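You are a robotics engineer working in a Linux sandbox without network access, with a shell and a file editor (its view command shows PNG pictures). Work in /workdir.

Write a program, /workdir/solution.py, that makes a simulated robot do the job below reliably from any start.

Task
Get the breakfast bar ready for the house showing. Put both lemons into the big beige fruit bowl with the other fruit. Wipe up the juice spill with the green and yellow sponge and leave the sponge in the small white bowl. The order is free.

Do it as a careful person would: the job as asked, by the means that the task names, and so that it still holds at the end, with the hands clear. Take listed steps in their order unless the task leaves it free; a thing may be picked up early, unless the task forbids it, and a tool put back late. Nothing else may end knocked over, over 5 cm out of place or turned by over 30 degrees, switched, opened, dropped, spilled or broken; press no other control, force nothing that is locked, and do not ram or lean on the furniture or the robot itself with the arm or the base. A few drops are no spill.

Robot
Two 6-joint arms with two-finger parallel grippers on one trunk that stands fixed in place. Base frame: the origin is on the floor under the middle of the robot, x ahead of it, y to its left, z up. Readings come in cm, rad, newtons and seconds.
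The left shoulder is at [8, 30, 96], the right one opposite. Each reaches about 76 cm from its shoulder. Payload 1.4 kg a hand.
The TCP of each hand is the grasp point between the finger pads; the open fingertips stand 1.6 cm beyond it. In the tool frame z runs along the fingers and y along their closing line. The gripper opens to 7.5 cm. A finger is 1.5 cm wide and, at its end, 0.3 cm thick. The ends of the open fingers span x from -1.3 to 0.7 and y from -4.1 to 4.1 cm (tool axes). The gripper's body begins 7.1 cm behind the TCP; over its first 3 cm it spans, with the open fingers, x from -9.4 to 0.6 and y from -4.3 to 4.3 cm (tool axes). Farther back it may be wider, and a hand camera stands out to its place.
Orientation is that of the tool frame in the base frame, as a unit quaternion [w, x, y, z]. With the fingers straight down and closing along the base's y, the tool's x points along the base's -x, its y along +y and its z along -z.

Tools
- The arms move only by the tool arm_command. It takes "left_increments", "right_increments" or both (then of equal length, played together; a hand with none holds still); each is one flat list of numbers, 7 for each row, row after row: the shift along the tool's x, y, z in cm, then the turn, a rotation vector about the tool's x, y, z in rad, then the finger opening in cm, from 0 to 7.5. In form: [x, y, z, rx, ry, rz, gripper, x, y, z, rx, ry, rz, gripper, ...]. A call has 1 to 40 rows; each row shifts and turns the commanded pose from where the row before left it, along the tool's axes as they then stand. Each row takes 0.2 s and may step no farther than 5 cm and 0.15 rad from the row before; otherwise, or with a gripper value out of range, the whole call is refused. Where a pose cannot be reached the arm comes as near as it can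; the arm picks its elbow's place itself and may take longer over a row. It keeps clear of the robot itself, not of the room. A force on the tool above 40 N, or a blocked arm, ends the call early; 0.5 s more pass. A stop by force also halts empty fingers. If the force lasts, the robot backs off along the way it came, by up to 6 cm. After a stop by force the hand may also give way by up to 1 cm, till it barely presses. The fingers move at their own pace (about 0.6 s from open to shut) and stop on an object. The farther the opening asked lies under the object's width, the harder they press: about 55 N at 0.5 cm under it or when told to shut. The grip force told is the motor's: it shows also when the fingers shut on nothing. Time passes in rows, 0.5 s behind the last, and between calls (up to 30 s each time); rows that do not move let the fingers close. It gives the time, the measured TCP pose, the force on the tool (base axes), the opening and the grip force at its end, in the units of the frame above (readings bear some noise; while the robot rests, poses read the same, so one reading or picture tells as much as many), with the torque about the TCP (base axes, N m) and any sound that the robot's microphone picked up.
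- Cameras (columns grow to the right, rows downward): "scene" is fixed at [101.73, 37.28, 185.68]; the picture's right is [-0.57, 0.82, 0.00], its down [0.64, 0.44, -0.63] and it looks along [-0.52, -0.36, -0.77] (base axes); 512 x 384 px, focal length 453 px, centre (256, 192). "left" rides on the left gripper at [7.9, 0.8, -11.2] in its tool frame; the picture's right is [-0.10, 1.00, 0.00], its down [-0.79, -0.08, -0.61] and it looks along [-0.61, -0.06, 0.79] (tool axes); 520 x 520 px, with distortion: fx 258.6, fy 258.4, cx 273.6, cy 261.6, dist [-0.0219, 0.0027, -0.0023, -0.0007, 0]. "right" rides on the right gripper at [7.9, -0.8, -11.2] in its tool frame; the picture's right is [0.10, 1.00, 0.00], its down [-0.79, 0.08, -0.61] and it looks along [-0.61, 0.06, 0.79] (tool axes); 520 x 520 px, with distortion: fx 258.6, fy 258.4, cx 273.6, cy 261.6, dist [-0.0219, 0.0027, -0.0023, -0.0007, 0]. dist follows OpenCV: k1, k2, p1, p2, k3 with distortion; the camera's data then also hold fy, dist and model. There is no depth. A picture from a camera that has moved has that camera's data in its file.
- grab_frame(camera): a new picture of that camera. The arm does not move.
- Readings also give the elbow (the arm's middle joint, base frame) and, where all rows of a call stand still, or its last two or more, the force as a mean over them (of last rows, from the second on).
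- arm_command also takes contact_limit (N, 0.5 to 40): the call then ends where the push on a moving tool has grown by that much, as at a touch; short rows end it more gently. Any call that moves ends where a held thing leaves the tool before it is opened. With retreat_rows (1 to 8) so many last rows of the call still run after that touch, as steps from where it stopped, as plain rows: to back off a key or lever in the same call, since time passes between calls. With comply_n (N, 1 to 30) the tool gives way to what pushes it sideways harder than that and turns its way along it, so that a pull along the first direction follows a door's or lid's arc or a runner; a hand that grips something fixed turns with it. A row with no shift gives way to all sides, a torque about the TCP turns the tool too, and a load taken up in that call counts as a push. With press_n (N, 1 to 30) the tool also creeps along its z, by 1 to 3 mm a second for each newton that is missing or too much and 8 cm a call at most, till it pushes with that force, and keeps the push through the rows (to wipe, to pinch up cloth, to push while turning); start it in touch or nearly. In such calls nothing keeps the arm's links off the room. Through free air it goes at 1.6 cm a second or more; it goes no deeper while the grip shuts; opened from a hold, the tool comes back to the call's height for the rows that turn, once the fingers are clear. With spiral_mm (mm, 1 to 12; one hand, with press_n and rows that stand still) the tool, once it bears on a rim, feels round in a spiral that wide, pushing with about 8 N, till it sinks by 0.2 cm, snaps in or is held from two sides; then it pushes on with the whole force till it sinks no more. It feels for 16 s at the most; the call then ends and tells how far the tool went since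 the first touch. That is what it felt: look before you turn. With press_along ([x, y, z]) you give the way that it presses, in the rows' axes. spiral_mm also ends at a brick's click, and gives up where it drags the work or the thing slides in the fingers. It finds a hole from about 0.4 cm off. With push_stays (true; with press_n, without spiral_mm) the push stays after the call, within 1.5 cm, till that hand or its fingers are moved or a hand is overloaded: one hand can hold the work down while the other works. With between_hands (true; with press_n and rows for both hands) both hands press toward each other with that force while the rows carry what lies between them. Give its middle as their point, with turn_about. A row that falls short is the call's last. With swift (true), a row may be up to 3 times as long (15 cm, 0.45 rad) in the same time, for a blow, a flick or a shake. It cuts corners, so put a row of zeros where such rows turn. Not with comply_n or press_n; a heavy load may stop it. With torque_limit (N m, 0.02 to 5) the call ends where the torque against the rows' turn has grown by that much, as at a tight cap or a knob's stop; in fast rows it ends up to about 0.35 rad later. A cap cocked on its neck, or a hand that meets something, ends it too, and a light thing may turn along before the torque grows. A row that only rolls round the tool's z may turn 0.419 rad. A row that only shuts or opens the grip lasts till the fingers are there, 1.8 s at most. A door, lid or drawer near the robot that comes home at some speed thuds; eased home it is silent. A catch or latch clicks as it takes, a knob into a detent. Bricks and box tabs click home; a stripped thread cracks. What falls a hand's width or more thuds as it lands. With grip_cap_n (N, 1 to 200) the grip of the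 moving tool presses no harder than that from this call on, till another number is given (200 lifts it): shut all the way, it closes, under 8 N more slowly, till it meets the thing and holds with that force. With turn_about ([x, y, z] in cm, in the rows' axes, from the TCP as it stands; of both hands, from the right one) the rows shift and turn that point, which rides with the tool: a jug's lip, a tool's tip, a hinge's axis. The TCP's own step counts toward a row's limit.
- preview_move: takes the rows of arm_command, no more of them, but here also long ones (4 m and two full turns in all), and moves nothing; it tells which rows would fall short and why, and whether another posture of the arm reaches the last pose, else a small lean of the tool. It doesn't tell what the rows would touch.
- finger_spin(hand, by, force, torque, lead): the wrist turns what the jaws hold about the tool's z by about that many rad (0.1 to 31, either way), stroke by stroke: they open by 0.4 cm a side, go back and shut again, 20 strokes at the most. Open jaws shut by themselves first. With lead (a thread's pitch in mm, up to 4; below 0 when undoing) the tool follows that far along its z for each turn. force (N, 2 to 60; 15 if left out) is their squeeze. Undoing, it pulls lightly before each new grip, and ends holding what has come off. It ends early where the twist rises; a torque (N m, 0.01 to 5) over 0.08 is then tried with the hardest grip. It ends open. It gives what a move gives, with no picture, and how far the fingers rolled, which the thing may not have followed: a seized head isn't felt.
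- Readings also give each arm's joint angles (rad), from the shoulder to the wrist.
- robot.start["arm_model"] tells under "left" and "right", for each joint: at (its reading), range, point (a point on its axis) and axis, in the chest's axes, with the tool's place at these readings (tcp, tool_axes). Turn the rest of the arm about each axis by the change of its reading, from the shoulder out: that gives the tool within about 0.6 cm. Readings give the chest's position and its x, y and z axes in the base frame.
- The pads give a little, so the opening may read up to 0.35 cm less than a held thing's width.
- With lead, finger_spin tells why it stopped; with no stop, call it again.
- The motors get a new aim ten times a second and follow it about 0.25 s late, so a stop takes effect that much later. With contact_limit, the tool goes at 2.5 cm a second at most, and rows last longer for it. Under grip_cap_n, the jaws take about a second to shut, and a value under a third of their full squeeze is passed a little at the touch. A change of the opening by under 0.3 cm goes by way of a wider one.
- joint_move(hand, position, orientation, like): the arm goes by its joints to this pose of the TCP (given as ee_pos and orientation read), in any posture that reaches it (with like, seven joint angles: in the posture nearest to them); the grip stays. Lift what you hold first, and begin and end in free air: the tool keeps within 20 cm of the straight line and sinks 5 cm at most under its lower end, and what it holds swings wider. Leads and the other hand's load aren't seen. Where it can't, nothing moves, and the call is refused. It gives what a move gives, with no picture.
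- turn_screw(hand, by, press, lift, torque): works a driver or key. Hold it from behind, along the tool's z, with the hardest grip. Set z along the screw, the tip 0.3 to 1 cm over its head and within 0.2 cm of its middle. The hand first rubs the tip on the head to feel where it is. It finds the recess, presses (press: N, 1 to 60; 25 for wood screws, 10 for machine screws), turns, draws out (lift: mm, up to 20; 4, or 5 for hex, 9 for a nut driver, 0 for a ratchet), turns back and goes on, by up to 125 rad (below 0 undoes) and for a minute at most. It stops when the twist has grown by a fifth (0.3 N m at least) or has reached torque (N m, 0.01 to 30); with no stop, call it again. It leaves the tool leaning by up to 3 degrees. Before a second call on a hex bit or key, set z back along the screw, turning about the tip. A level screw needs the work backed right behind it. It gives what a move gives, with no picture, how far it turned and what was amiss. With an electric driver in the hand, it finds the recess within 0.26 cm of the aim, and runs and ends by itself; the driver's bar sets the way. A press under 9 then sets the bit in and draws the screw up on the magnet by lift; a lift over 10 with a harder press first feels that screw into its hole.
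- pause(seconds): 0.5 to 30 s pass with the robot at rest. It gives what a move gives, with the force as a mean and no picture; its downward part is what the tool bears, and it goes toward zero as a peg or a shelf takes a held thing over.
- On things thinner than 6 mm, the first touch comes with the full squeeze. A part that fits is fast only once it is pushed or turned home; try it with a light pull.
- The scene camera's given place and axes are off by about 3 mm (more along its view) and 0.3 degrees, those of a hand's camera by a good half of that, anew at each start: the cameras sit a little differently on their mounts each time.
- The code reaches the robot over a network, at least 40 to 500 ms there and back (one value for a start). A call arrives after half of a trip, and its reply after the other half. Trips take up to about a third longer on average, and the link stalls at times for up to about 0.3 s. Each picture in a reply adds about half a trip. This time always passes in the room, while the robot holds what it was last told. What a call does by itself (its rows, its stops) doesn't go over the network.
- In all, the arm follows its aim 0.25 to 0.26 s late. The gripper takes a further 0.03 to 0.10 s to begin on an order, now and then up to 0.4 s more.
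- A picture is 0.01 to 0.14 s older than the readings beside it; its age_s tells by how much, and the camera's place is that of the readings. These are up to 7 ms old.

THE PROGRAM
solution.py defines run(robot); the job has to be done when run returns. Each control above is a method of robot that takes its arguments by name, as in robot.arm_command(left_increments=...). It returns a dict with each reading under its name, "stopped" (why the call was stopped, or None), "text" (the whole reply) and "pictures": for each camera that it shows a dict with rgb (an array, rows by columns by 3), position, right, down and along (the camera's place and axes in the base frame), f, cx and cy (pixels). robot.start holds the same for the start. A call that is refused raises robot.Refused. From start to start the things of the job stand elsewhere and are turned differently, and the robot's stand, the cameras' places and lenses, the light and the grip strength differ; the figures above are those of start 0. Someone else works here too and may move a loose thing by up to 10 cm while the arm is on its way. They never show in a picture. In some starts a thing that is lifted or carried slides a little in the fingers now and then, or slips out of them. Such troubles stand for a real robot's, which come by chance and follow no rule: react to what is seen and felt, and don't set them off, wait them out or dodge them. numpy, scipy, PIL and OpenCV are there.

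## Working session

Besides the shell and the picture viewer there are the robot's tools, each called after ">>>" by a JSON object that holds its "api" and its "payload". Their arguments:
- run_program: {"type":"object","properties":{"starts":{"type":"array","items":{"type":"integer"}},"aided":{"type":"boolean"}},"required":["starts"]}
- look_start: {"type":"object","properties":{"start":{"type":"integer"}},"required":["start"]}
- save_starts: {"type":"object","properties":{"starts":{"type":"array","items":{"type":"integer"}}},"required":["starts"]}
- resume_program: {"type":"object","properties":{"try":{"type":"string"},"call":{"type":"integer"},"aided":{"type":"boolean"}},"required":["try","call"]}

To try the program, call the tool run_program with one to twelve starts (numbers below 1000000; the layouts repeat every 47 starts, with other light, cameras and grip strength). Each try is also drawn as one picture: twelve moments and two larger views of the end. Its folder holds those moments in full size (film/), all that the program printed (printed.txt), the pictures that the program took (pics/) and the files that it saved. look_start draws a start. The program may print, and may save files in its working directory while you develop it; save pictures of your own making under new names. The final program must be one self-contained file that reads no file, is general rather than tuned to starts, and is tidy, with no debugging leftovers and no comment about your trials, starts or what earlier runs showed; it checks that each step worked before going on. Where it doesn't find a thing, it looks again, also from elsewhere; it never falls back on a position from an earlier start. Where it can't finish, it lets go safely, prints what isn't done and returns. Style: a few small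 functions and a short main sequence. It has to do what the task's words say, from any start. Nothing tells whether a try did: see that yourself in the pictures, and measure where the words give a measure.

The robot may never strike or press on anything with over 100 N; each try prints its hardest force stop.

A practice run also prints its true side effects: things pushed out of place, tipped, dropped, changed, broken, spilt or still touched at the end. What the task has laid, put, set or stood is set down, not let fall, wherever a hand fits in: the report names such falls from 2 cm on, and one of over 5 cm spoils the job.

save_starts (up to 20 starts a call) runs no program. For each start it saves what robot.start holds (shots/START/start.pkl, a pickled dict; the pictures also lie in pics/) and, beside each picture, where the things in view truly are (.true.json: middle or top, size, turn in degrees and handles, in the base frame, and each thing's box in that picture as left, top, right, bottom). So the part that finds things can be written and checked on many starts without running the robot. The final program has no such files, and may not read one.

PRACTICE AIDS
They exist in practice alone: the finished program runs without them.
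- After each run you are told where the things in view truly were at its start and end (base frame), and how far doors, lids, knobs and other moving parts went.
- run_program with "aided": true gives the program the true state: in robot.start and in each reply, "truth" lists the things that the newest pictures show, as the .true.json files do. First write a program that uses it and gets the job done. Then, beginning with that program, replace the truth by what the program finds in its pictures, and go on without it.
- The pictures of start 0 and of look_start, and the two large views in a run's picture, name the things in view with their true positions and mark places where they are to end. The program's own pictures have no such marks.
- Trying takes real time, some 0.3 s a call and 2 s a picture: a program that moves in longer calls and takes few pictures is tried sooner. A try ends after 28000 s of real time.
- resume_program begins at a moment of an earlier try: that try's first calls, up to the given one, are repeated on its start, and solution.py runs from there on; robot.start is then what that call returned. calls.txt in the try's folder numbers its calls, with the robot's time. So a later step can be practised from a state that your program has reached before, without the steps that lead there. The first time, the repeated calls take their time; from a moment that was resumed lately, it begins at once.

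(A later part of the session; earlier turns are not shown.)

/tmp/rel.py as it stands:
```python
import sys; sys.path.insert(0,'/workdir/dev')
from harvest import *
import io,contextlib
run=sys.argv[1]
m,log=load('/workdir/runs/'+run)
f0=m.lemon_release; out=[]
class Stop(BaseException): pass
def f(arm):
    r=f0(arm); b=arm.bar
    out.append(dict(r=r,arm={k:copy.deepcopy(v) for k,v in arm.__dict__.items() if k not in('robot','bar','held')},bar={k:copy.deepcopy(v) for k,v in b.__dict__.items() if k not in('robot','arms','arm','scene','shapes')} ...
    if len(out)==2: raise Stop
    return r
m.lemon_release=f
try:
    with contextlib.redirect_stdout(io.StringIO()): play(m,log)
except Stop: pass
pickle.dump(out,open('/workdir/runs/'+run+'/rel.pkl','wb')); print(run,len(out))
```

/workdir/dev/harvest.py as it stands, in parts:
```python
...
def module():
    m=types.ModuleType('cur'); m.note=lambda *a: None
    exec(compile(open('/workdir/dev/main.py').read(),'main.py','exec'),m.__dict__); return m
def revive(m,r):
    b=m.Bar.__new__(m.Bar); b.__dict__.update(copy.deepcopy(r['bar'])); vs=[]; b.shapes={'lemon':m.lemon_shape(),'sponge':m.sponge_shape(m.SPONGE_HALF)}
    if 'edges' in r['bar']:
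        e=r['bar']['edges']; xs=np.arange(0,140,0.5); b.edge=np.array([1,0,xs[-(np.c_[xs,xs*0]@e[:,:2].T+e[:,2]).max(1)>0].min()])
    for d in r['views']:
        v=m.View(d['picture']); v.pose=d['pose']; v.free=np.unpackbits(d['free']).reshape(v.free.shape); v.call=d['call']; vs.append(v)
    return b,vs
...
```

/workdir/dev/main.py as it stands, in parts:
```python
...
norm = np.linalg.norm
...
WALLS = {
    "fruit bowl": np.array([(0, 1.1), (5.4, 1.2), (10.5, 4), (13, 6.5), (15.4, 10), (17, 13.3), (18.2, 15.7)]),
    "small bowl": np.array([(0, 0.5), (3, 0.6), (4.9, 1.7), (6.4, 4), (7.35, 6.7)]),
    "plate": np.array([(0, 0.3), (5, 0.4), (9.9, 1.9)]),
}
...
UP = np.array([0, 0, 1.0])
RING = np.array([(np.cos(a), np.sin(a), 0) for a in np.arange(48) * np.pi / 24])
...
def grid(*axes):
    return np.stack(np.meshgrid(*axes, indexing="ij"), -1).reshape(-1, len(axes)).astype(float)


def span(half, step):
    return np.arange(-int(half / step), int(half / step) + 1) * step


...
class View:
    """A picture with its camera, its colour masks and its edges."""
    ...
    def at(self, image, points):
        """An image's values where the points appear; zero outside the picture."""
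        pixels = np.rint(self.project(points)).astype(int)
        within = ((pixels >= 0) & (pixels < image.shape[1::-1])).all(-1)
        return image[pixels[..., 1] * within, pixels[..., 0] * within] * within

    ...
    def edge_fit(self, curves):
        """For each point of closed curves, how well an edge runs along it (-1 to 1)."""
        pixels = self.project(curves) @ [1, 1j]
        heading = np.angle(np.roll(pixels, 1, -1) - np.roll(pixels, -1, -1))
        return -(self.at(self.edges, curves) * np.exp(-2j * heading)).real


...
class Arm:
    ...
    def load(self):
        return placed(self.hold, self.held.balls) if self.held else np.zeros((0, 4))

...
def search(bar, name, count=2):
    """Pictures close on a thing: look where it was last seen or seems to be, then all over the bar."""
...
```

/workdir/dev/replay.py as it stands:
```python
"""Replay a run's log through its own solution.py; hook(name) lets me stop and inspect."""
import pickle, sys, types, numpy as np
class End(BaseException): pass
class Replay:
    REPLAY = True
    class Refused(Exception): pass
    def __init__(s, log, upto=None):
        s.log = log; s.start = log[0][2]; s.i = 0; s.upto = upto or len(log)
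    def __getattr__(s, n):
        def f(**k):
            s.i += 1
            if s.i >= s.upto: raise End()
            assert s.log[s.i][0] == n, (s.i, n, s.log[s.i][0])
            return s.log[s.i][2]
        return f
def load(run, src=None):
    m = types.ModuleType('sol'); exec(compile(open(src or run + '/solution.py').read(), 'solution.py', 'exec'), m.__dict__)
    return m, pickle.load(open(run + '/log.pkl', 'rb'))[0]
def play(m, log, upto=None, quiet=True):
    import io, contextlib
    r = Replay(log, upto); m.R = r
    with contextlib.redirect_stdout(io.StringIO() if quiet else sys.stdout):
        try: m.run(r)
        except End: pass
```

```bash
cd /workdir; cat > dev/descent.py <<'E'
"""Misses in the last descent and the retreat of each release."""
import glob,re,sys,numpy as np
rows=[]
for pat in sys.argv[1:]:
  for f in sorted(glob.glob(f'/workdir/runs/{pat}_*/printed.txt')):
    ev=[];step=''
    def flush():
        if not ev or not('lemons' in step or 'away_sponge' in step): return
        # last 'look' then moves, grip, moves, grip
        k=[i for i,e in enumerate(ev) if e[0]=='look']
        if not k: return
        t=ev[k[-1]+1:]
        g=[i for i,e in enumerate(t) if e[0]=='pause']
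        if len(g)<2: return
        d=[e for e in t[:g[0]] if e[0]=='lag']; r=[e for e in t[g[0]:g[-1]] if e[0]=='lag']
        rows.append((f.split('/')[-2],step[9:12],d,r,[e[1] for e in ev if e[0]=='plan'][-1:]))
    for l in open(f):
        if '=====' in l: flush(); step=l.split()[-1]; ev=[]
        m=re.search(r'F\[([^\]]*)\]',l)
        if m: F=np.linalg.norm(np.array(m[1].split(','),float))
        m=re.search(r'lag \[([^\]]*)\]',l)
        if m: v=np.array(m[1].split(),float); ev.append(('lag',np.linalg.norm(v),v[2],F))
        if 'dish ' in l: ev.append(('look',))
        if ' pause ' in l: ev.append(('pause',))
        m=re.search(r'plan .* gap (\S+)',l)
        if m: ev.append(('plan',float(m[1])))
    flush()
for n,s,d,r,p in rows:
    if s=='lem' or (d and d[0][1]>0.9): print(n[:16].ljust(16),s,p,'down',' '.join('%.1f(%+.1f,%.0fN)'%e[1:] for e in d),'| up',' '.join('%.1f(%+.1f,%.0fN)'%e[1:] for e in r))
for k in('lem','spo'):
    print(k,'first down',np.percentile([d[0][1] for n,s,d,r,p in rows if s==k and d],[50,75,90,100]),'first up',np.percentile([r[0][1] for n,s,d,r,p in rows if s==k and r],[50,75,90,100]))
E
python dev/descent.py 039 041 042 050
```

```text
039_start1505    lem [0.28] down  | up 0.6(+0.6,12N) 0.2(-0.2,9N)
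039_start1505    lem [0.57] down  | up 1.1(-1.0,3N) 0.2(+0.2,10N)
039_start1613    lem [0.84] down  | up 1.0(+0.9,7N) 0.3(+0.3,4N) 0.1(-0.1,7N)
039_start1613    lem [0.34] down  | up 1.1(-0.9,2N) 0.2(+0.1,3N)
039_start2021    lem [0.63] down  | up 1.1(-1.0,2N) 0.2(-0.2,2N)
039_start2021    lem [0.0] down  | up 2.7(-2.6,2N) 0.3(+0.2,9N) 0.4(+0.4,13N)
039_start2072    lem [0.26] down  | up 1.1(-1.0,3N) 0.7(+0.7,9N) 0.3(+0.3,7N)
039_start2072    lem [-0.06] down  | up 1.1(-0.9,5N) 0.1(+0.0,9N)
039_start21      lem [0.36] down  | up 0.6(+0.4,7N) 0.1(+0.1,10N)
039_start21      lem [0.37] down  | up 0.8(-0.7,3N) 0.9(+0.9,4N) 0.1(-0.0,7N)
039_start2123    lem [0.64] down  | up 0.9(+0.9,8N) 0.2(+0.1,2N)
039_start2123    lem [0.34] down  | up 1.2(+1.1,7N) 0.2(+0.2,6N)
039_start2175    lem [0.56] down  | up 2.2(-1.7,7N) 1.2(-1.0,1N) 0.1(-0.1,4N)
039_start2175    lem [0.65] down  | up 1.3(-1.2,4N) 1.8(+1.8,8N) 0.6(-0.6,7N)
039_start2226    lem [0.71] down  | up 1.0(+1.0,8N) 0.2(+0.2,5N)
039_start2226    lem [0.55] down  | up 0.9(+0.8,2N) 0.2(+0.2,13N)
039_start2279    lem [0.29] down  | up 2.6(-2.6,9N) 0.1(+0.0,8N) 0.1(+0.1,4N)
039_start2279    lem [0.27] down  | up 2.3(-2.2,11N) 0.3(+0.1,4N)
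039_start2332    lem [0.69] down  | up 1.1(+1.0,9N) 0.1(+0.1,4N)
039_start2332    lem [0.35] down  | up 0.5(-0.3,4N) 0.7(+0.7,4N) 0.3(+0.3,7N)
039_start25      lem [0.36] down  | up 1.1(-1.0,5N) 0.1(+0.1,3N)
039_start25      lem [0.02] down  | up 0.7(-0.7,5N) 0.2(-0.2,11N)
039_start68      lem [0.52] down  | up 0.7(+0.5,10N) 0.2(+0.2,4N)
039_start68      lem [0.29] down  | up 0.5(+0.4,3N) 0.2(+0.2,8N)
041_start114803  lem [0.63] down 0.5(+0.5,3N) 0.3(+0.3,2N) 0.3(+0.2,5N) | up 0.4(+0.4,1N)
041_start114803  lem [0.43] down 0.7(+0.5,9N) 0.5(+0.3,3N) 0.5(+0.3,5N) | up 1.7(-1.3,8N) 0.3(-0.3,10N) 0.4(-0.3,7N)
041_start154772  lem [0.5] down 0.2(+0.2,2N) | up 0.4(-0.1,7N)
041_start154772  lem [0.18] down 1.3(+1.3,7N) 0.2(-0.1,0N) | up 1.1(-0.9,4N) 0.6(+0.6,10N)
041_start193411  lem [0.23] down 0.6(+0.6,2N) 0.1(-0.1,3N) | up 0.3(-0.1,4N)
041_start193411  lem [0.43] down 0.6(+0.6,5N) 0.2(+0.1,6N) 0.2(+0.2,6N) | up 0.8(+0.8,7N) 0.1(+0.0,7N)
041_start195335  lem [0.66] down 0.3(+0.3,2N) 0.4(-0.4,15N) 0.3(-0.2,8N) | up 0.6(-0.3,6N) 0.8(+0.7,10N) 0.5(+0.5,6N)
041_start195335  lem [0.11] down 0.9(+0.9,3N) 0.4(+0.4,9N) 0.4(+0.3,2N) | up 2.9(-2.9,5N) 0.6(+0.6,11N)
041_start223974  lem [0.02] down 0.4(+0.3,6N) 0.5(+0.0,7N) 0.4(+0.1,16N) | up 0.5(-0.5,1N) 0.3(+0.2,1N)
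041_start223974  lem [0.25] down 0.2(+0.2,2N) | up 1.0(-0.8,9N) 0.1(+0.0,5N)
041_start276561  lem [0.82] down 0.2(+0.1,6N) | up 1.0(+1.0,9N) 0.2(+0.1,2N)
041_start276561  lem [0.65] down 0.5(+0.2,6N) 0.3(+0.1,6N) 0.3(-0.0,4N) | up 0.9(-0.6,6N) 0.1(+0.1,7N)
041_start31362   lem [0.83] down 0.4(+0.4,4N) 0.2(-0.2,3N) | up 0.4(+0.1,2N)
041_start31362   lem [0.54] down 0.5(+0.1,4N) 0.3(+0.1,4N) 0.3(+0.1,4N) | up 1.7(-1.1,14N) 0.9(-0.9,1N) 0.4(+0.4,8N)
041_start31362   spo [1.18] down 1.0(+1.0,4N) 0.1(-0.0,6N) | up 1.3(-1.2,2N) 0.9(+0.9,15N) 0.9(-0.9,2N)
041_start413329  lem [0.32] down 0.1(+0.1,6N) | up 1.1(-0.9,9N) 0.6(+0.6,4N)
041_start413329  lem [-0.08] down 0.6(+0.6,2N) 0.4(+0.3,10N) 0.4(+0.3,7N) | up 2.0(-2.0,3N) 0.1(-0.0,5N)
041_start557566  lem [0.52] down 0.4(+0.4,1N) 0.1(+0.0,3N) | up 0.5(-0.4,1N) 0.1(+0.1,4N)
041_start557566  lem [0.33] down 0.3(+0.2,2N) 0.2(+0.1,8N) | up 1.1(-1.0,3N) 0.5(+0.5,11N)
041_start734630  lem [0.57] down 1.1(+1.1,4N) 0.1(+0.1,5N) 0.1(+0.1,5N) | up 1.2(-1.0,4N) 0.8(+0.8,13N) 0.1(-0.1,12N)
041_start734630  lem [-0.07] down 0.9(+0.8,1N) 0.1(+0.1,4N) 0.1(+0.1,3N) | up 1.5(-1.4,5N) 0.4(+0.4,6N)
041_start85285   lem [0.22] down 0.7(+0.7,1N) 0.1(+0.0,5N) | up 0.4(+0.0,2N)
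041_start85285   lem [0.38] down 0.7(+0.7,2N) 0.3(-0.3,3N) | up 0.6(-0.3,2N) 0.2(+0.2,9N)
041_start857963  lem [0.18] down 0.3(+0.3,10N) 0.3(+0.3,3N) 0.2(+0.2,5N) | up 0.5(+0.2,10N) 0.5(-0.5,11N)
041_start857963  lem [0.33] down 0.1(+0.1,1N) | up 0.7(-0.6,4N) 0.1(-0.1,4N)
042_start1436    lem [0.62] down 0.3(+0.3,3N) 0.2(-0.1,3N) | up 0.8(+0.7,4N) 0.2(+0.2,12N)
042_start1436    lem [0.43] down 1.0(+0.9,1N) 0.1(-0.1,8N) | up 0.5(-0.3,11N) 0.2(+0.2,5N)
042_start283249  lem [0.71] down 0.3(+0.2,3N) 0.2(+0.2,1N) 0.2(+0.2,12N) | up 0.8(+0.8,12N) 0.2(+0.1,8N)
042_start283249  lem [0.04] down 0.5(+0.5,6N) 0.4(+0.4,4N) 0.2(+0.2,9N) | up 0.4(-0.0,12N)
042_start349837  lem [0.51] down 0.1(+0.1,5N) | up 1.0(+1.0,10N) 0.0(+0.0,4N)
042_start349837  lem [0.69] down 0.2(+0.2,6N) | up 0.7(+0.7,9N) 0.2(+0.1,1N)
042_start413329  lem [0.18] down 0.3(+0.3,12N) 0.3(+0.2,7N) 0.3(+0.2,12N) | up 2.0(-1.9,3N) 0.9(+0.9,11N) 0.3(+0.3,4N)
042_start413329  lem [0.4] down 0.2(+0.1,5N) | up 1.2(-1.1,12N) 0.2(+0.2,5N)
042_start42984   lem [0.51] down 0.1(+0.1,5N) | up 0.8(+0.8,7N) 0.1(+0.1,5N)
042_start42984   lem [0.27] down 0.4(+0.3,8N) 0.3(+0.2,2N) 0.3(+0.2,5N) | up 0.6(+0.2,8N) 0.1(-0.1,8N)
042_start466992  lem [0.31] down 1.4(+1.4,6N) 0.2(-0.2,8N) | up 0.6(-0.4,10N) 0.2(-0.2,2N)
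042_start466992  lem [0.38] down 0.8(+0.8,2N) 0.5(-0.5,4N) 0.2(-0.2,5N) | up 0.5(-0.4,5N)
042_start492246  lem [0.67] down 0.1(+0.1,3N) | up 0.7(+0.7,7N) 0.1(-0.0,1N)
042_start492246  lem [0.35] down 0.7(+0.7,2N) 0.3(+0.2,1N) 0.3(+0.2,4N) | up 0.4(-0.4,6N)
042_start672591  lem [0.34] down 0.2(+0.2,1N) | up 0.7(-0.6,2N) 0.1(+0.0,3N)
042_start672591  lem [0.34] down 1.2(+1.2,4N) 0.3(+0.3,3N) 0.2(+0.1,6N) | up 0.3(-0.3,12N)
042_start892628  lem [0.27] down 0.3(+0.2,6N) 0.1(+0.0,3N) | up 1.1(-1.0,5N) 0.1(-0.1,4N)
042_start892628  lem [0.13] down 0.5(+0.4,2N) 0.4(+0.3,3N) 0.3(-0.1,3N) | up 1.8(-1.8,2N) 0.5(+0.5,6N)
042_start91187   lem [0.16] down 0.7(+0.7,7N) 0.6(+0.6,4N) 0.5(+0.5,5N) | up 1.7(-1.6,10N) 0.1(-0.0,6N)
042_start91187   lem [0.05] down 1.2(+1.1,8N) 0.5(+0.3,4N) 0.2(+0.1,2N) | up 2.5(-2.4,7N) 0.8(-0.1,12N) 0.1(+0.0,3N)
042_start939509  lem [0.88] down 0.3(-0.1,2N) 0.2(-0.1,3N) 0.2(-0.1,8N) | up 1.0(+0.9,1N) 0.2(+0.2,3N)
042_start939509  lem [0.22] down 0.4(+0.4,5N) 0.2(-0.0,11N) 0.2(+0.0,2N) | up 0.9(+0.8,2N) 0.4(+0.3,3N) 0.0(+0.0,1N)
042_start957486  lem [0.16] down 0.3(+0.2,2N) 0.1(-0.0,8N) | up 1.2(-1.0,4N) 0.1(+0.1,3N)
042_start957486  lem [0.3] down 0.6(+0.6,4N) 0.2(-0.0,4N) 0.1(+0.1,3N) | up 1.8(-1.8,2N) 0.2(+0.2,10N)
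050_start32      lem [0.49] down 0.6(+0.6,7N) 0.4(+0.3,9N) 0.1(-0.0,3N) | up 0.5(+0.3,9N) 0.3(+0.3,1N)
050_start32      lem [0.21] down 0.4(+0.4,10N) 0.2(+0.2,2N) 0.2(-0.1,10N) | up 0.4(-0.1,6N)
050_start33      lem [0.42] down 0.3(+0.2,4N) 0.2(+0.1,13N) | up 0.7(-0.4,8N) 0.2(+0.2,4N)
050_start33      lem [0.18] down 1.0(+1.0,7N) 0.1(-0.0,2N) | up 0.8(-0.5,14N) 0.9(+0.8,9N) 0.7(-0.7,8N)
050_start34      lem [0.52] down 1.1(+1.1,4N) 0.4(-0.4,4N) | up 0.8(+0.8,11N) 0.3(+0.3,13N)
050_start34      lem [-0.02] down 0.8(+0.8,11N) 0.5(+0.4,4N) 0.3(+0.1,5N) | up 0.5(-0.5,14N) 0.3(-0.2,1N)
lem first down [0.43741385 0.68987679 1.0547889  1.41774469] first up [0.85848455 1.1402729  1.85313231 2.87482173]
spo first down [0.17378147 0.31273315 0.60301568 0.97621719] first up [1.32563192 1.48925682 1.61876981 1.90693471]
```

```bash
cd /workdir; sed -n 138,160p runs/044_start32/calls.txt | cut -c1-200; for r in 045 046 047 048 049; do echo == $r; grep -v '^\s*$' runs/${r}_start32/printed.txt | cut -c1-200 | head -24; done; cat dev/probe.sh
```

```text
138 204.3 s arm_command
139 205.4 s pause
140 205.5 s grab_frame
141 206.2 s grab_frame
142 208.2 s arm_command
143 209.2 s arm_command
144 210.2 s arm_command
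145 211.2 s arm_command
146 212.8 s pause
147 214.8 s arm_command
148 216.8 s arm_command
149 218.0 s arm_command
150 219.0 s arm_command
151 220.5 s pause
152 224.4 s arm_command
153 225.5 s pause
154 225.6 s grab_frame
155 228.8 s arm_command
156 229.8 s pause
157 229.9 s grab_frame
158 230.3 s grab_frame
159 233.3 s arm_command
160 234.4 s pause
== 045
{'left_ee_pos': [54.98, 4.47, 103.62], 'left_ft_force': [-3.4, 2.4, 0.1], 'left_wrist_torque': [0.21, 0.18, -0.01], 'left_opening': 5.24, 'left_grasp_force': 28.4, 'left_joint angles': [0.44, 0.597, 0
[{'name': 'fruit bowl', 'centre': [67.0, 6.0, 100.5], 'size': [37.2, 36.3, 16.1], 'yaw': 90.0, 'tilt': 0, 'foot_top_z': [92.5, 108.6]}]
== 046
{'left_ee_pos': [52.56, 5.05, 103.05], 'left_ft_force': [-10.3, 5.8, -22.6], 'left_wrist_torque': [-1.02, -0.25, -0.32], 'left_opening': 6.46, 'left_grasp_force': 1.0, 'left_joint angles': [0.438, 0.7
[{'name': 'fruit bowl', 'centre': [65.3, 6.6, 100.5], 'size': [37.2, 36.3, 16.1], 'yaw': 90.0, 'tilt': 0, 'foot_top_z': [92.5, 108.6]}]
== 047
[54.98, 4.2, 103.73] [0.4, 0.3, 2.5] 6.44
[0, 0, 3] [54.65, 4.29, 103.31] [-5.3, 3.0, -9.4] 6.44 None
[0, 0, 1] [54.51, 4.34, 103.2] [-6.3, 4.7, -13.4] 6.46 None
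[([67.0, 6.0, 100.5], 0)]
== 048
[54.98, 4.2, 103.73] [0.4, 0.3, 2.5] 6.44
[0, 0, 3] [54.65, 4.29, 103.31] [-5.7, 3.1, -9.5] 6.44 None
[0, 0, -3] [54.9, 4.17, 103.6] [6.2, -1.6, 5.6] 6.44 None
[2, 0, 0] [55.23, 4.35, 102.95] [-10.2, 4.6, -2.3] 6.44 None
[0, 0, 3] [55.67, 4.46, 104.52] [4.2, -1.2, 1.7] 6.44 None
[-1, 0, 1] [55.28, 4.47, 104.48] [0.7, 1.0, -1.9] 6.44 None
[([67.0, 6.0, 100.5], 0)]
== 049
[54.98, 4.2, 103.73] [0.4, 0.3, 2.5] 6.44
[0, 0, 3] [54.65, 4.29, 103.31] [-5.7, 3.1, -9.5] 6.44 None
[1.5, 0, -0.5] [54.91, 4.67, 104.71] [-14.1, 6.8, -6.9] 5.63 None
[0, 0, 0] [54.9, 4.64, 104.73] [-7.0, 4.7, -2.2] 5.63 None
[0, 0, 3] [54.98, 4.56, 105.02] [2.5, -1.1, 0.7] 5.63 None
[-2, 0, 3] [53.16, 4.8, 107.53] [-2.3, 1.9, -3.1] 5.63 None
[([67.0, 6.0, 100.5], 0)]
#!/bin/bash
# probe.sh '[(dx,dy,dz,grip),...]' : base-frame moves of the left hand, for resume_program
cat > /workdir/solution.py <<EOF
import numpy as np
from scipy.spatial.transform import Rotation
def run(robot):
    r = robot.start
    print(r["left_ee_pos"], r["left_ft_force"], r["left_opening"])
    for *d, g in $1:
        R = Rotation.from_quat(np.roll(r["left_orientation"], -1)).as_matrix()
        n = int(np.linalg.norm(d)) + 1
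        r = robot.arm_command(left_increments=[*(R.T @ d / n), 0, 0, 0, g] * n)
        print(d, r["left_ee_pos"], r["left_ft_force"], r["left_opening"], r["stopped"])
    r = robot.grab_frame(camera="scene")
    print([(t["centre"], t["tilt"]) for t in r.get("truth", []) if t["name"] in ("fruit bowl",)])
EOF
```

```bash
cd /workdir; cat > dev/leads.py <<'E'
import glob,re,sys,numpy as np
rows=[]
for pat in sys.argv[1:]:
  for f in sorted(glob.glob(f'/workdir/runs/{pat}_*/printed.txt')):
    seq=[];prev='';step=''
    for l in open(f):
        m=re.search(r'^#(\d+) [lr] n=(\d+)',l)
        if m: n=int(m[2]); call=int(m[1]); continue
        m=re.search(r'lag \[([^\]]*)\]',l)
        if m: seq.append((n,np.array(m[1].split(),float))); continue
        if len(seq)>1 and seq[1][0]<=4: rows.append((f.split('/')[-2],call,step,prev.split()[:2],[np.linalg.norm(v) for n,v in seq],np.linalg.norm(np.cumsum([v for n,v in seq],0),axis=1),seq[0][0]))
        seq=[];prev=l
        if '=====' in l: step=l.split()[-1]
print(len(rows),np.percentile([r[5][:-1].max() for r in rows],[50,90,99,100]))
for r in sorted(rows,key=lambda r:-r[5][:-1].max())[:28]: print(r[:4],r[6],np.round(r[4],1),r[5].round(1))
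E
python dev/leads.py 039 041 042 050
```

```text
718 [0.78488806 1.88744728 2.74281935 3.39007375]
('039_start2175', 90, 'put_away_lemons', ['#86', 'pause']) 8 [2.2 1.2 0.1] [2.2 3.4 3.5]
('042_start91187', 154, 'put_away_lemons', ['#150', 'pause']) 7 [2.5 0.8 0.1] [2.5 3.  3. ]
('042_start892628', 120, 'put_away_lemons', ['#118', 'pause']) 8 [2.9 0.4] [2.9 2.6]
('041_start195335', 151, 'put_away_lemons', ['#148', 'pause']) 7 [2.9 0.6] [2.9 2.3]
('042_start957486', 119, 'put_away_lemons', ['#117', 'pause']) 8 [2.8 0.4] [2.8 2.5]
('041_start85285', 118, 'put_away_lemons', ['#115', 'pause']) 8 [2.8 0.2 0.1] [2.8 2.7 2.6]
('039_start68', 123, 'put_away_lemons', ['#120', 'pause']) 8 [2.6 0.2 0.3] [2.6 2.8 2.5]
('041_start195335', 120, 'put_away_lemons', ['#118', 'pause']) 8 [2.7 0.8] [2.7 2. ]
('041_start223974', 122, 'put_away_lemons', ['#120', 'pause']) 8 [2.7 0.5] [2.7 2.3]
('039_start2021', 164, 'put_away_lemons', ['#160', 'pause']) 7 [2.7 0.3 0.4] [2.7 2.7 2.4]
('050_start32', 172, 'put_away_lemons', ['#169', 'pause']) 8 [2.7 0.2 0.2] [2.7 2.7 2.5]
('042_start413329', 121, 'put_away_lemons', ['#119', 'pause']) 8 [2.7 0.4] [2.7 2.4]
('050_start34', 121, 'put_away_lemons', ['#119', 'pause']) 8 [2.7 0.4] [2.7 2.4]
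('042_start672591', 118, 'put_away_lemons', ['#116', 'pause']) 8 [2.6 0.5] [2.6 2.2]
('039_start2279', 89, 'put_away_lemons', ['#85', 'pause']) 8 [2.6 0.1 0.1] [2.6 2.6 2.5]
('039_start2279', 120, 'put_away_lemons', ['#117', 'pause']) 8 [2.5 0.2 0.1] [2.5 2.6 2.6]
('039_start1505', 120, 'put_away_lemons', ['#118', 'pause']) 8 [2.6 0.3] [2.6 2.4]
('039_start25', 122, 'put_away_lemons', ['#120', 'pause']) 8 [2.6 0.5] [2.6 2.2]
('039_start2279', 56, 'put_away_lemons', ['#53', 'pause']) 8 [2.2 0.5 0.1] [2.2 2.6 2.5]
('041_start85285', 57, 'put_away_lemons', ['#54', 'pause']) 8 [2.  0.6 0.1] [2.  2.6 2.5]
('042_start466992', 118, 'put_away_lemons', ['#116', 'pause']) 8 [2.6 0.5] [2.6 2.2]
('039_start68', 56, 'put_away_lemons', ['#53', 'pause']) 8 [2.3 0.3 0.1] [2.3 2.5 2.6]
('041_start413329', 115, 'put_away_lemons', ['#113', 'pause']) 8 [2.5 0.3] [2.5 2.3]
('050_start33', 120, 'put_away_lemons', ['#117', 'pause']) 8 [2.4 0.2 0. ] [2.4 2.5 2.5]
('041_start734630', 122, 'put_away_lemons', ['#119', 'pause']) 8 [2.4 0.3 0.5] [2.4 2.5 2. ]
('050_start34', 58, 'put_away_lemons', ['#55', 'pause']) 8 [2.2 0.4 0.1] [2.2 2.5 2.4]
('039_start21', 124, 'put_away_lemons', ['#122', 'pause']) 8 [2.5 0.3] [2.5 2.4]
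('042_start283249', 56, 'put_away_lemons', ['#53', 'pause']) 8 [2.  0.5 0.2] [2.  2.4 2.7]
```

```bash
cd /workdir; ls runs/044_start33/pics | grep png | tr '\n' ' ' | cut -c1-1500; cat dev/pics.py; python dev/pics.py 044_start33 scene 80 160 4 400
```

```text
000_left.png 000_right.png 000_scene.png 006_scene.png 009_right.png 013_right.png 017_right.png 022_left.png 026_left.png 030_left.png 031_scene.png 035_left.png 039_left.png 040_scene.png 044_left.png 048_left.png 052_left.png 053_scene.png 057_left.png 058_scene.png 062_left.png 074_left.png 075_scene.png 078_left.png 079_scene.png 084_left.png 085_scene.png 088_left.png 089_scene.png 092_left.png 093_scene.png 106_left.png 109_left.png 110_scene.png 113_left.png 117_left.png 120_left.png 121_scene.png 124_left.png 125_scene.png 129_left.png 140_left.png 143_left.png 144_scene.png 147_left.png 151_left.png 152_scene.png 155_left.png 159_left.png 160_scene.png 163_left.png 166_left.png 167_scene.png 170_left.png 173_left.png 174_scene.png 177_left.png 180_left.png 181_scene.png 184_left.png 187_left.png 188_scene.png 191_left.png 194_left.png 195_scene.png 198_left.png 201_left.png 202_scene.png 205_left.png 208_left.png 209_scene.png 212_left.png 213_scene.png 218_left.png 219_scene.png 223_left.png 224_scene.png 228_left.png 229_scene.png 232_left.png 233_scene.png 245_right.png 248_right.png 249_scene.png 252_right.png 255_right.png 256_scene.png 259_right.png 262_right.png 263_scene.png 266_right.png 267_scene.png 271_right.png 281_right.png 282_scene.png 287_right.png 288_scene.png 294_right.png 298_right.png 299_scene.png 302_right.png 305_right.png 306_scene.png 309_right.png 310_scene.png 314_right.png 315_scene.png 320_right.png 323_right.png 324_scene.png 327_righ
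"""pics.py RUN camera from to [cols size]: sheet of a run's saved pictures (works for the final build)."""
import sys; sys.path.insert(0,'/workdir/dev')
from harvest import *
import glob,cv2,os
ims=[]
for f in sorted(glob.glob(f'/workdir/runs/{sys.argv[1]}/pics/*{sys.argv[2]}*.png')):
    n=int(os.path.basename(f)[:3])
    if int(sys.argv[3])<=n<=int(sys.argv[4]):
        p=cv2.imread(f)[...,::-1]; im=np.zeros((520,520,3),np.uint8); im[:p.shape[0],:p.shape[1]]=p
        cv2.putText(im,str(n),(5,30),0,1.1,(0,255,255),2); ims.append(im)
sheet(ims,int(sys.argv[5]) if len(sys.argv)>5 else 6,int(sys.argv[6]) if len(sys.argv)>6 else 300); print(len(ims))
9
```

View /tmp/m.png

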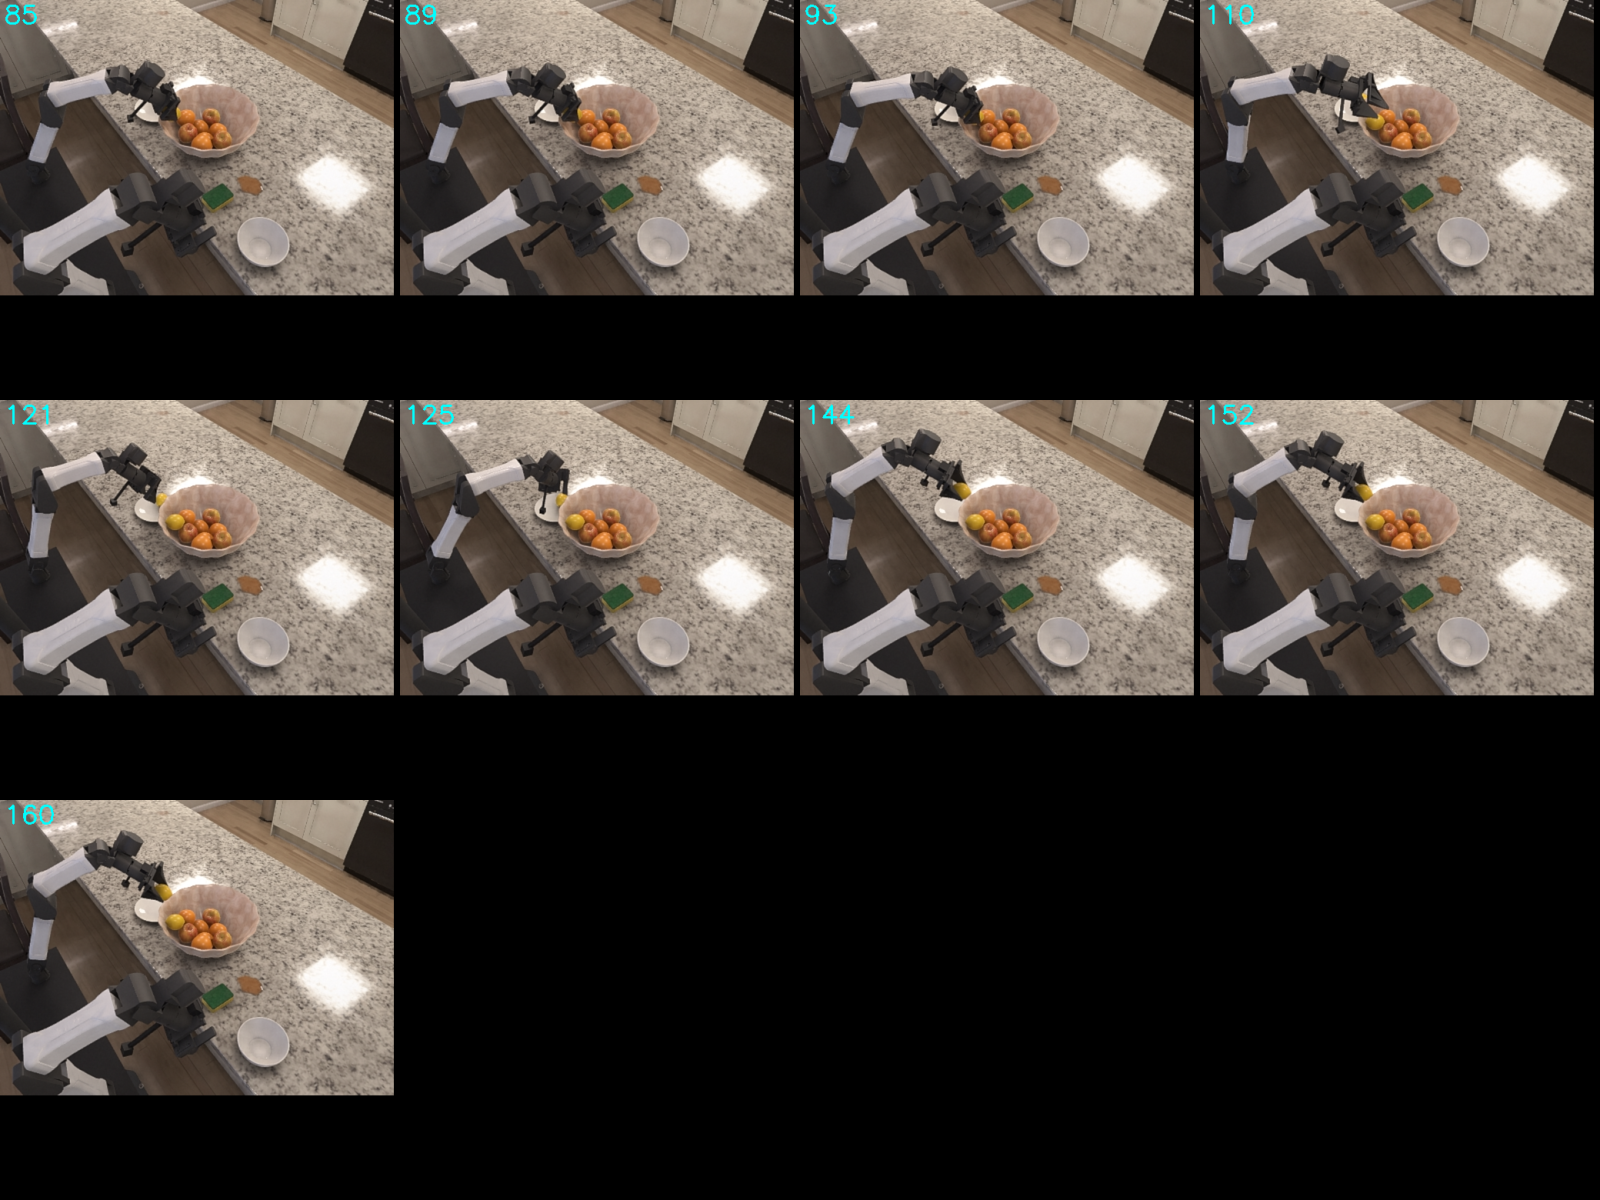

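```bash
cd /workdir; ls /tmp/*.py /tmp/*.pkl 2>/dev/null | tr '\n' ' '; ls runs/*/log.pkl | wc -l; du -sh runs; cat > /tmp/bowlset.py <<'E'
import sys; sys.path.insert(0,'/workdir/dev')
from harvest import *
import glob
out=[];seen=set()
for f in sorted(glob.glob('/workdir/runs/0[2-5]*/log.pkl'))[::-1]:
    run=f.split('/')[-2]
    if run[4:] in seen: continue
    try:
        L,R=pickle.load(open(f,'rb'))
        r=[r for r in R if r['fn']=='find_fruit'][0]
        if 'scene' not in L[0][2].get('pictures',{}): continue
    except Exception as e: continue
    seen.add(run[4:])
    out.append(dict(run=run,scene=L[0][2]['pictures']['scene'],rec=r))
pickle.dump(out,open('/tmp/bowlset.pkl','wb')); print(len(out))
E
time python /tmp/bowlset.py
```

```text
/tmp/ce.py /tmp/ce0.py /tmp/dc.pkl /tmp/e.py /tmp/f.py /tmp/f2.py /tmp/f3.py /tmp/fl.pkl /tmp/fr.py /tmp/hd.py /tmp/ls.py /tmp/rel.py /tmp/rel2.py /tmp/rel3.py /tmp/rimv.py /tmp/s.py /tmp/sm.py /tmp/sm2.py /tmp/sp.py /tmp/t1.py /tmp/t2.py /tmp/t3.py /tmp/t4.py /tmp/t5.py /tmp/t6.py /tmp/v.py /tmp/w.py /tmp/w2.py 249
24G	runs
160
real	0m40.886s
user	0m3.080s
sys	0m20.139s
```

```bash
cd /workdir; df -h /workdir | tail -1; cat > /tmp/bowlest.py <<'E'
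import sys; sys.path.insert(0,'/workdir/dev')
from harvest import *
m=module(); D=pickle.load(open('/tmp/bowlset.pkl','rb'))
from scipy.spatial.distance import cdist
F=[d['rec']['fruit'][:,:3]-d['rec']['bar']['dishes']['fruit bowl'] for d in D]
T=[f for f in F if len(f)==8][0]
for it in range(4):
    S=[];acc=[[] for _ in T]
    for f in F:
        s=np.zeros(3)
        for _ in range(3):
            c=cdist(f-s,T); ok=c.min(1)<3; s=np.median(f[ok]-T[c.argmin(1)[ok]],0)
        S.append(s)
        for p,k in zip(f[ok],c.argmin(1)[ok]): acc[k].append(p-s)
    S=np.array(S); T=np.array([np.median(a,0) for a in acc])+np.median(S,0)
print(T,[len(a) for a in acc],[np.std(a,0).round(2) for a in acc]); print(S.std(0),np.percentile(S,[0,5,50,95,100],axis=0))
for d,s in zip(D,S): d['ref']=d['rec']['bar']['dishes']['fruit bowl']+s*[1,1,0]
pickle.dump(D,open('/tmp/bowlset.pkl','wb'))
for i in np.argsort(-np.linalg.norm(S[:,:2],axis=1))[:14]: print(D[i]['run'],-S[i],D[i]['ref'])
E
python /tmp/bowlest.py
```

```text
/dev/vda        252G   27G   55G  33% /
[[-7.6   2.62  7.89]
 [ 6.    5.03  7.46]
 [-8.   -6.58  9.63]
 [ 1.2  -8.18  7.57]
 [-3.23 -2.63  5.28]
 [ 4.4  -1.78  5.19]
 [-4.    9.02  9.25]
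 [-0.8   4.22  5.19]] [160, 160, 160, 160, 156, 160, 160, 156] [array([0.19, 0.2 , 0.22]), array([0.24, 0.18, 0.23]), array([0.2 , 0.19, 0.25]), array([0.2 , 0.2 , 0.21]), array([0.31, 0.39, 0.37]), array([0.24, 0.22, 0.23]), array([0.17, 0.18, 0.26]), array([0.38, 0.27, 0.36])]
[0.31 0.34 0.18] [[-1.2  -1.05 -0.56]
 [-0.6  -0.25 -0.27]
 [-0.   -0.02 -0.01]
 [ 0.4   0.55  0.28]
 [ 0.63  1.35  0.59]]
035_start287012 [-0.4  -1.35 -0.07] [66.4   0.35 92.5 ]
039_start25 [-0.2  -1.35  0.09] [67.4   0.55 92.5 ]
050_start33 [ 1.2  -0.55 -0.26] [67.2   2.55 92.5 ]
023_start152 [ 0.2   1.05 -0.25] [67.   -3.65 92.5 ]
032_start789533 [-0.4  -0.95  0.07] [65.6  10.15 92.5 ]
022_start201 [ 1.   -0.   -0.41] [56.6  1.  92.5]
043_start154772 [ 0.8  -0.55 -0.01] [66.4   1.55 92.5 ]
034_start740601 [-0.   -0.95  0.08] [56.4   0.55 92.5 ]
024_start30 [ 0.    0.95 -0.  ] [66.8   1.25 92.5 ]
041_start193411 [0.8  0.45 0.14] [65.6  11.35 92.5 ]
021_start142 [0.8  0.4  0.47] [67.   0.  92.5]
023_start200 [-0.63 -0.55  0.24] [57.02 10.75 92.5 ]
021_start144 [-0.6  -0.55  0.48] [72.2   1.55 92.5 ]
050_start34 [ 0.8  -0.15 -0.3 ] [66.8   6.55 92.5 ]
```

```bash
cd /workdir; cat > /tmp/bowlest2.py <<'E'
import sys; sys.path.insert(0,'/workdir/dev')
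from harvest import *
m=module(); D=pickle.load(open('/tmp/bowlset.pkl','rb'))
from collections import defaultdict
E=defaultdict(list); name='fruit bowl'; radius,height=m.WALLS[name][-1]
st=m.span(3,0.2); n=len(st); UP=m.UP; RING=m.RING
def score(views,feet,r=radius,h=height):
    inner = feet[:, None] + 0.8 * radius * RING[::4] + height * UP
    colour = (sum(view.at(view.masks[name] & view.free, inner).sum(1) for view in views)/ (1 + sum(view.at(view.free, inner).sum(1) for view in views)))
    rims = feet[:, None] + r * RING + h * UP
    seen = np.array([view.at(view.free, rims) for view in views])
    return (seen * [view.edge_fit(rims) for view in views]).sum((0, 2)) / (10 + seen.sum((0, 2)))+ 0.3 * colour
for d in D:
    v=m.View(d['scene']); cur=d['rec']['bar']['dishes'][name]; feet=cur+m.grid(st,st,[0]); ref=d['ref']
    b,vs=revive(m,d['rec'])
    E['logged'].append(cur-ref)
    for tag,views in(('scene',[v]),('all',vs+[v])):
        s=score(views,feet)
        E[tag+' argmax'].append(feet[s.argmax()]-ref)
        for t in(0.05,0.1,0.15): E[tag+' soft%.2f'%t].append(np.average(feet,0,np.exp((s-s.max())/t))-ref)
        for t in(0.15,0.25,0.35): E[tag+' top%.2f'%t].append(np.average(feet,0,(s-s.max()+t).clip(0))-ref)
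for k,e in E.items():
    e=np.array(e)[:,:2]; r=np.linalg.norm(e-np.median(e,0),axis=1); print(k.ljust(16),np.median(e,0),e.std(0),np.percentile(r,[50,90,97,100]),e[[d['run'] for d in D].index('050_start33')])
E
time python /tmp/bowlest2.py
```

```text
logged           [0.   0.02] [0.31 0.34] [0.44 0.7  1.01 1.43] [ 1.2  -0.55]
scene argmax     [0.   0.02] [0.31 0.34] [0.44 0.7  1.01 1.43] [ 1.2  -0.55]
scene soft0.05   [ 0.03 -0.01] [0.29 0.24] [0.28 0.59 0.76 1.07] [ 0.74 -0.26]
scene soft0.10   [ 0.02 -0.02] [0.32 0.25] [0.33 0.63 0.85 1.09] [ 0.91 -0.35]
scene soft0.15   [0.03 0.02] [0.32 0.27] [0.32 0.61 0.95 1.1 ] [ 1.   -0.42]
scene top0.15    [ 0.04 -0.  ] [0.28 0.23] [0.28 0.54 0.74 1.07] [ 0.68 -0.23]
scene top0.25    [-0.01 -0.02] [0.35 0.24] [0.33 0.68 0.87 1.17] [ 0.72 -0.2 ]
scene top0.35    [-0.04 -0.01] [0.4  0.27] [0.37 0.77 1.04 1.32] [ 1.   -0.39]
all argmax       [0.2  0.12] [0.3  0.33] [0.34 0.66 0.96 1.34] [0.6  0.05]
all soft0.05     [ 0.14 -0.01] [0.3  0.22] [0.27 0.55 0.81 0.95] [ 0.93 -0.38]
all soft0.10     [ 0.15 -0.03] [0.31 0.23] [0.29 0.66 0.8  1.08] [ 1.11 -0.52]
all soft0.15     [ 0.15 -0.03] [0.29 0.25] [0.29 0.62 0.83 1.13] [ 1.16 -0.55]
all top0.15      [ 0.14 -0.01] [0.3  0.23] [0.28 0.57 0.79 1.07] [ 0.81 -0.32]
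all top0.25      [ 0.1  -0.05] [0.37 0.23] [0.33 0.66 0.97 1.19] [ 1.18 -0.57]
all top0.35      [ 0.12 -0.02] [0.34 0.26] [0.33 0.69 0.88 1.21] [ 1.19 -0.58]
real	1m27.287s
user	1m26.110s
sys	0m3.845s
```

```bash
cd /workdir; ls runs/*/rel.pkl | tr '\n' ' '; time (echo 050_start32 050_start33 050_start34 $(ls -d runs/043_* | xargs -n1 basename | head -5) | xargs -n1 -P2 python /tmp/rel.py)
```

```text
runs/041_start114803/rel.pkl runs/041_start154772/rel.pkl runs/041_start193411/rel.pkl runs/041_start195335/rel.pkl runs/041_start223974/rel.pkl runs/041_start276561/rel.pkl runs/041_start31362/rel.pkl runs/041_start413329/rel.pkl runs/041_start557566/rel.pkl runs/041_start734630/rel.pkl runs/041_start85285/rel.pkl runs/041_start857963/rel.pkl runs/042_start1436/rel.pkl runs/042_start283249/rel.pkl runs/042_start349837/rel.pkl runs/042_start413329/rel.pkl runs/042_start42984/rel.pkl runs/042_start466992/rel.pkl 050_start33 2
050_start32 2
050_start34 2
043_start135088 2
043_start146836 2
043_start154772 2
043_start167144 2
043_start195335 2xargs: basename: terminated by signal 13

real	3m57.435s
user	5m57.306s
sys	1m21.713s
```

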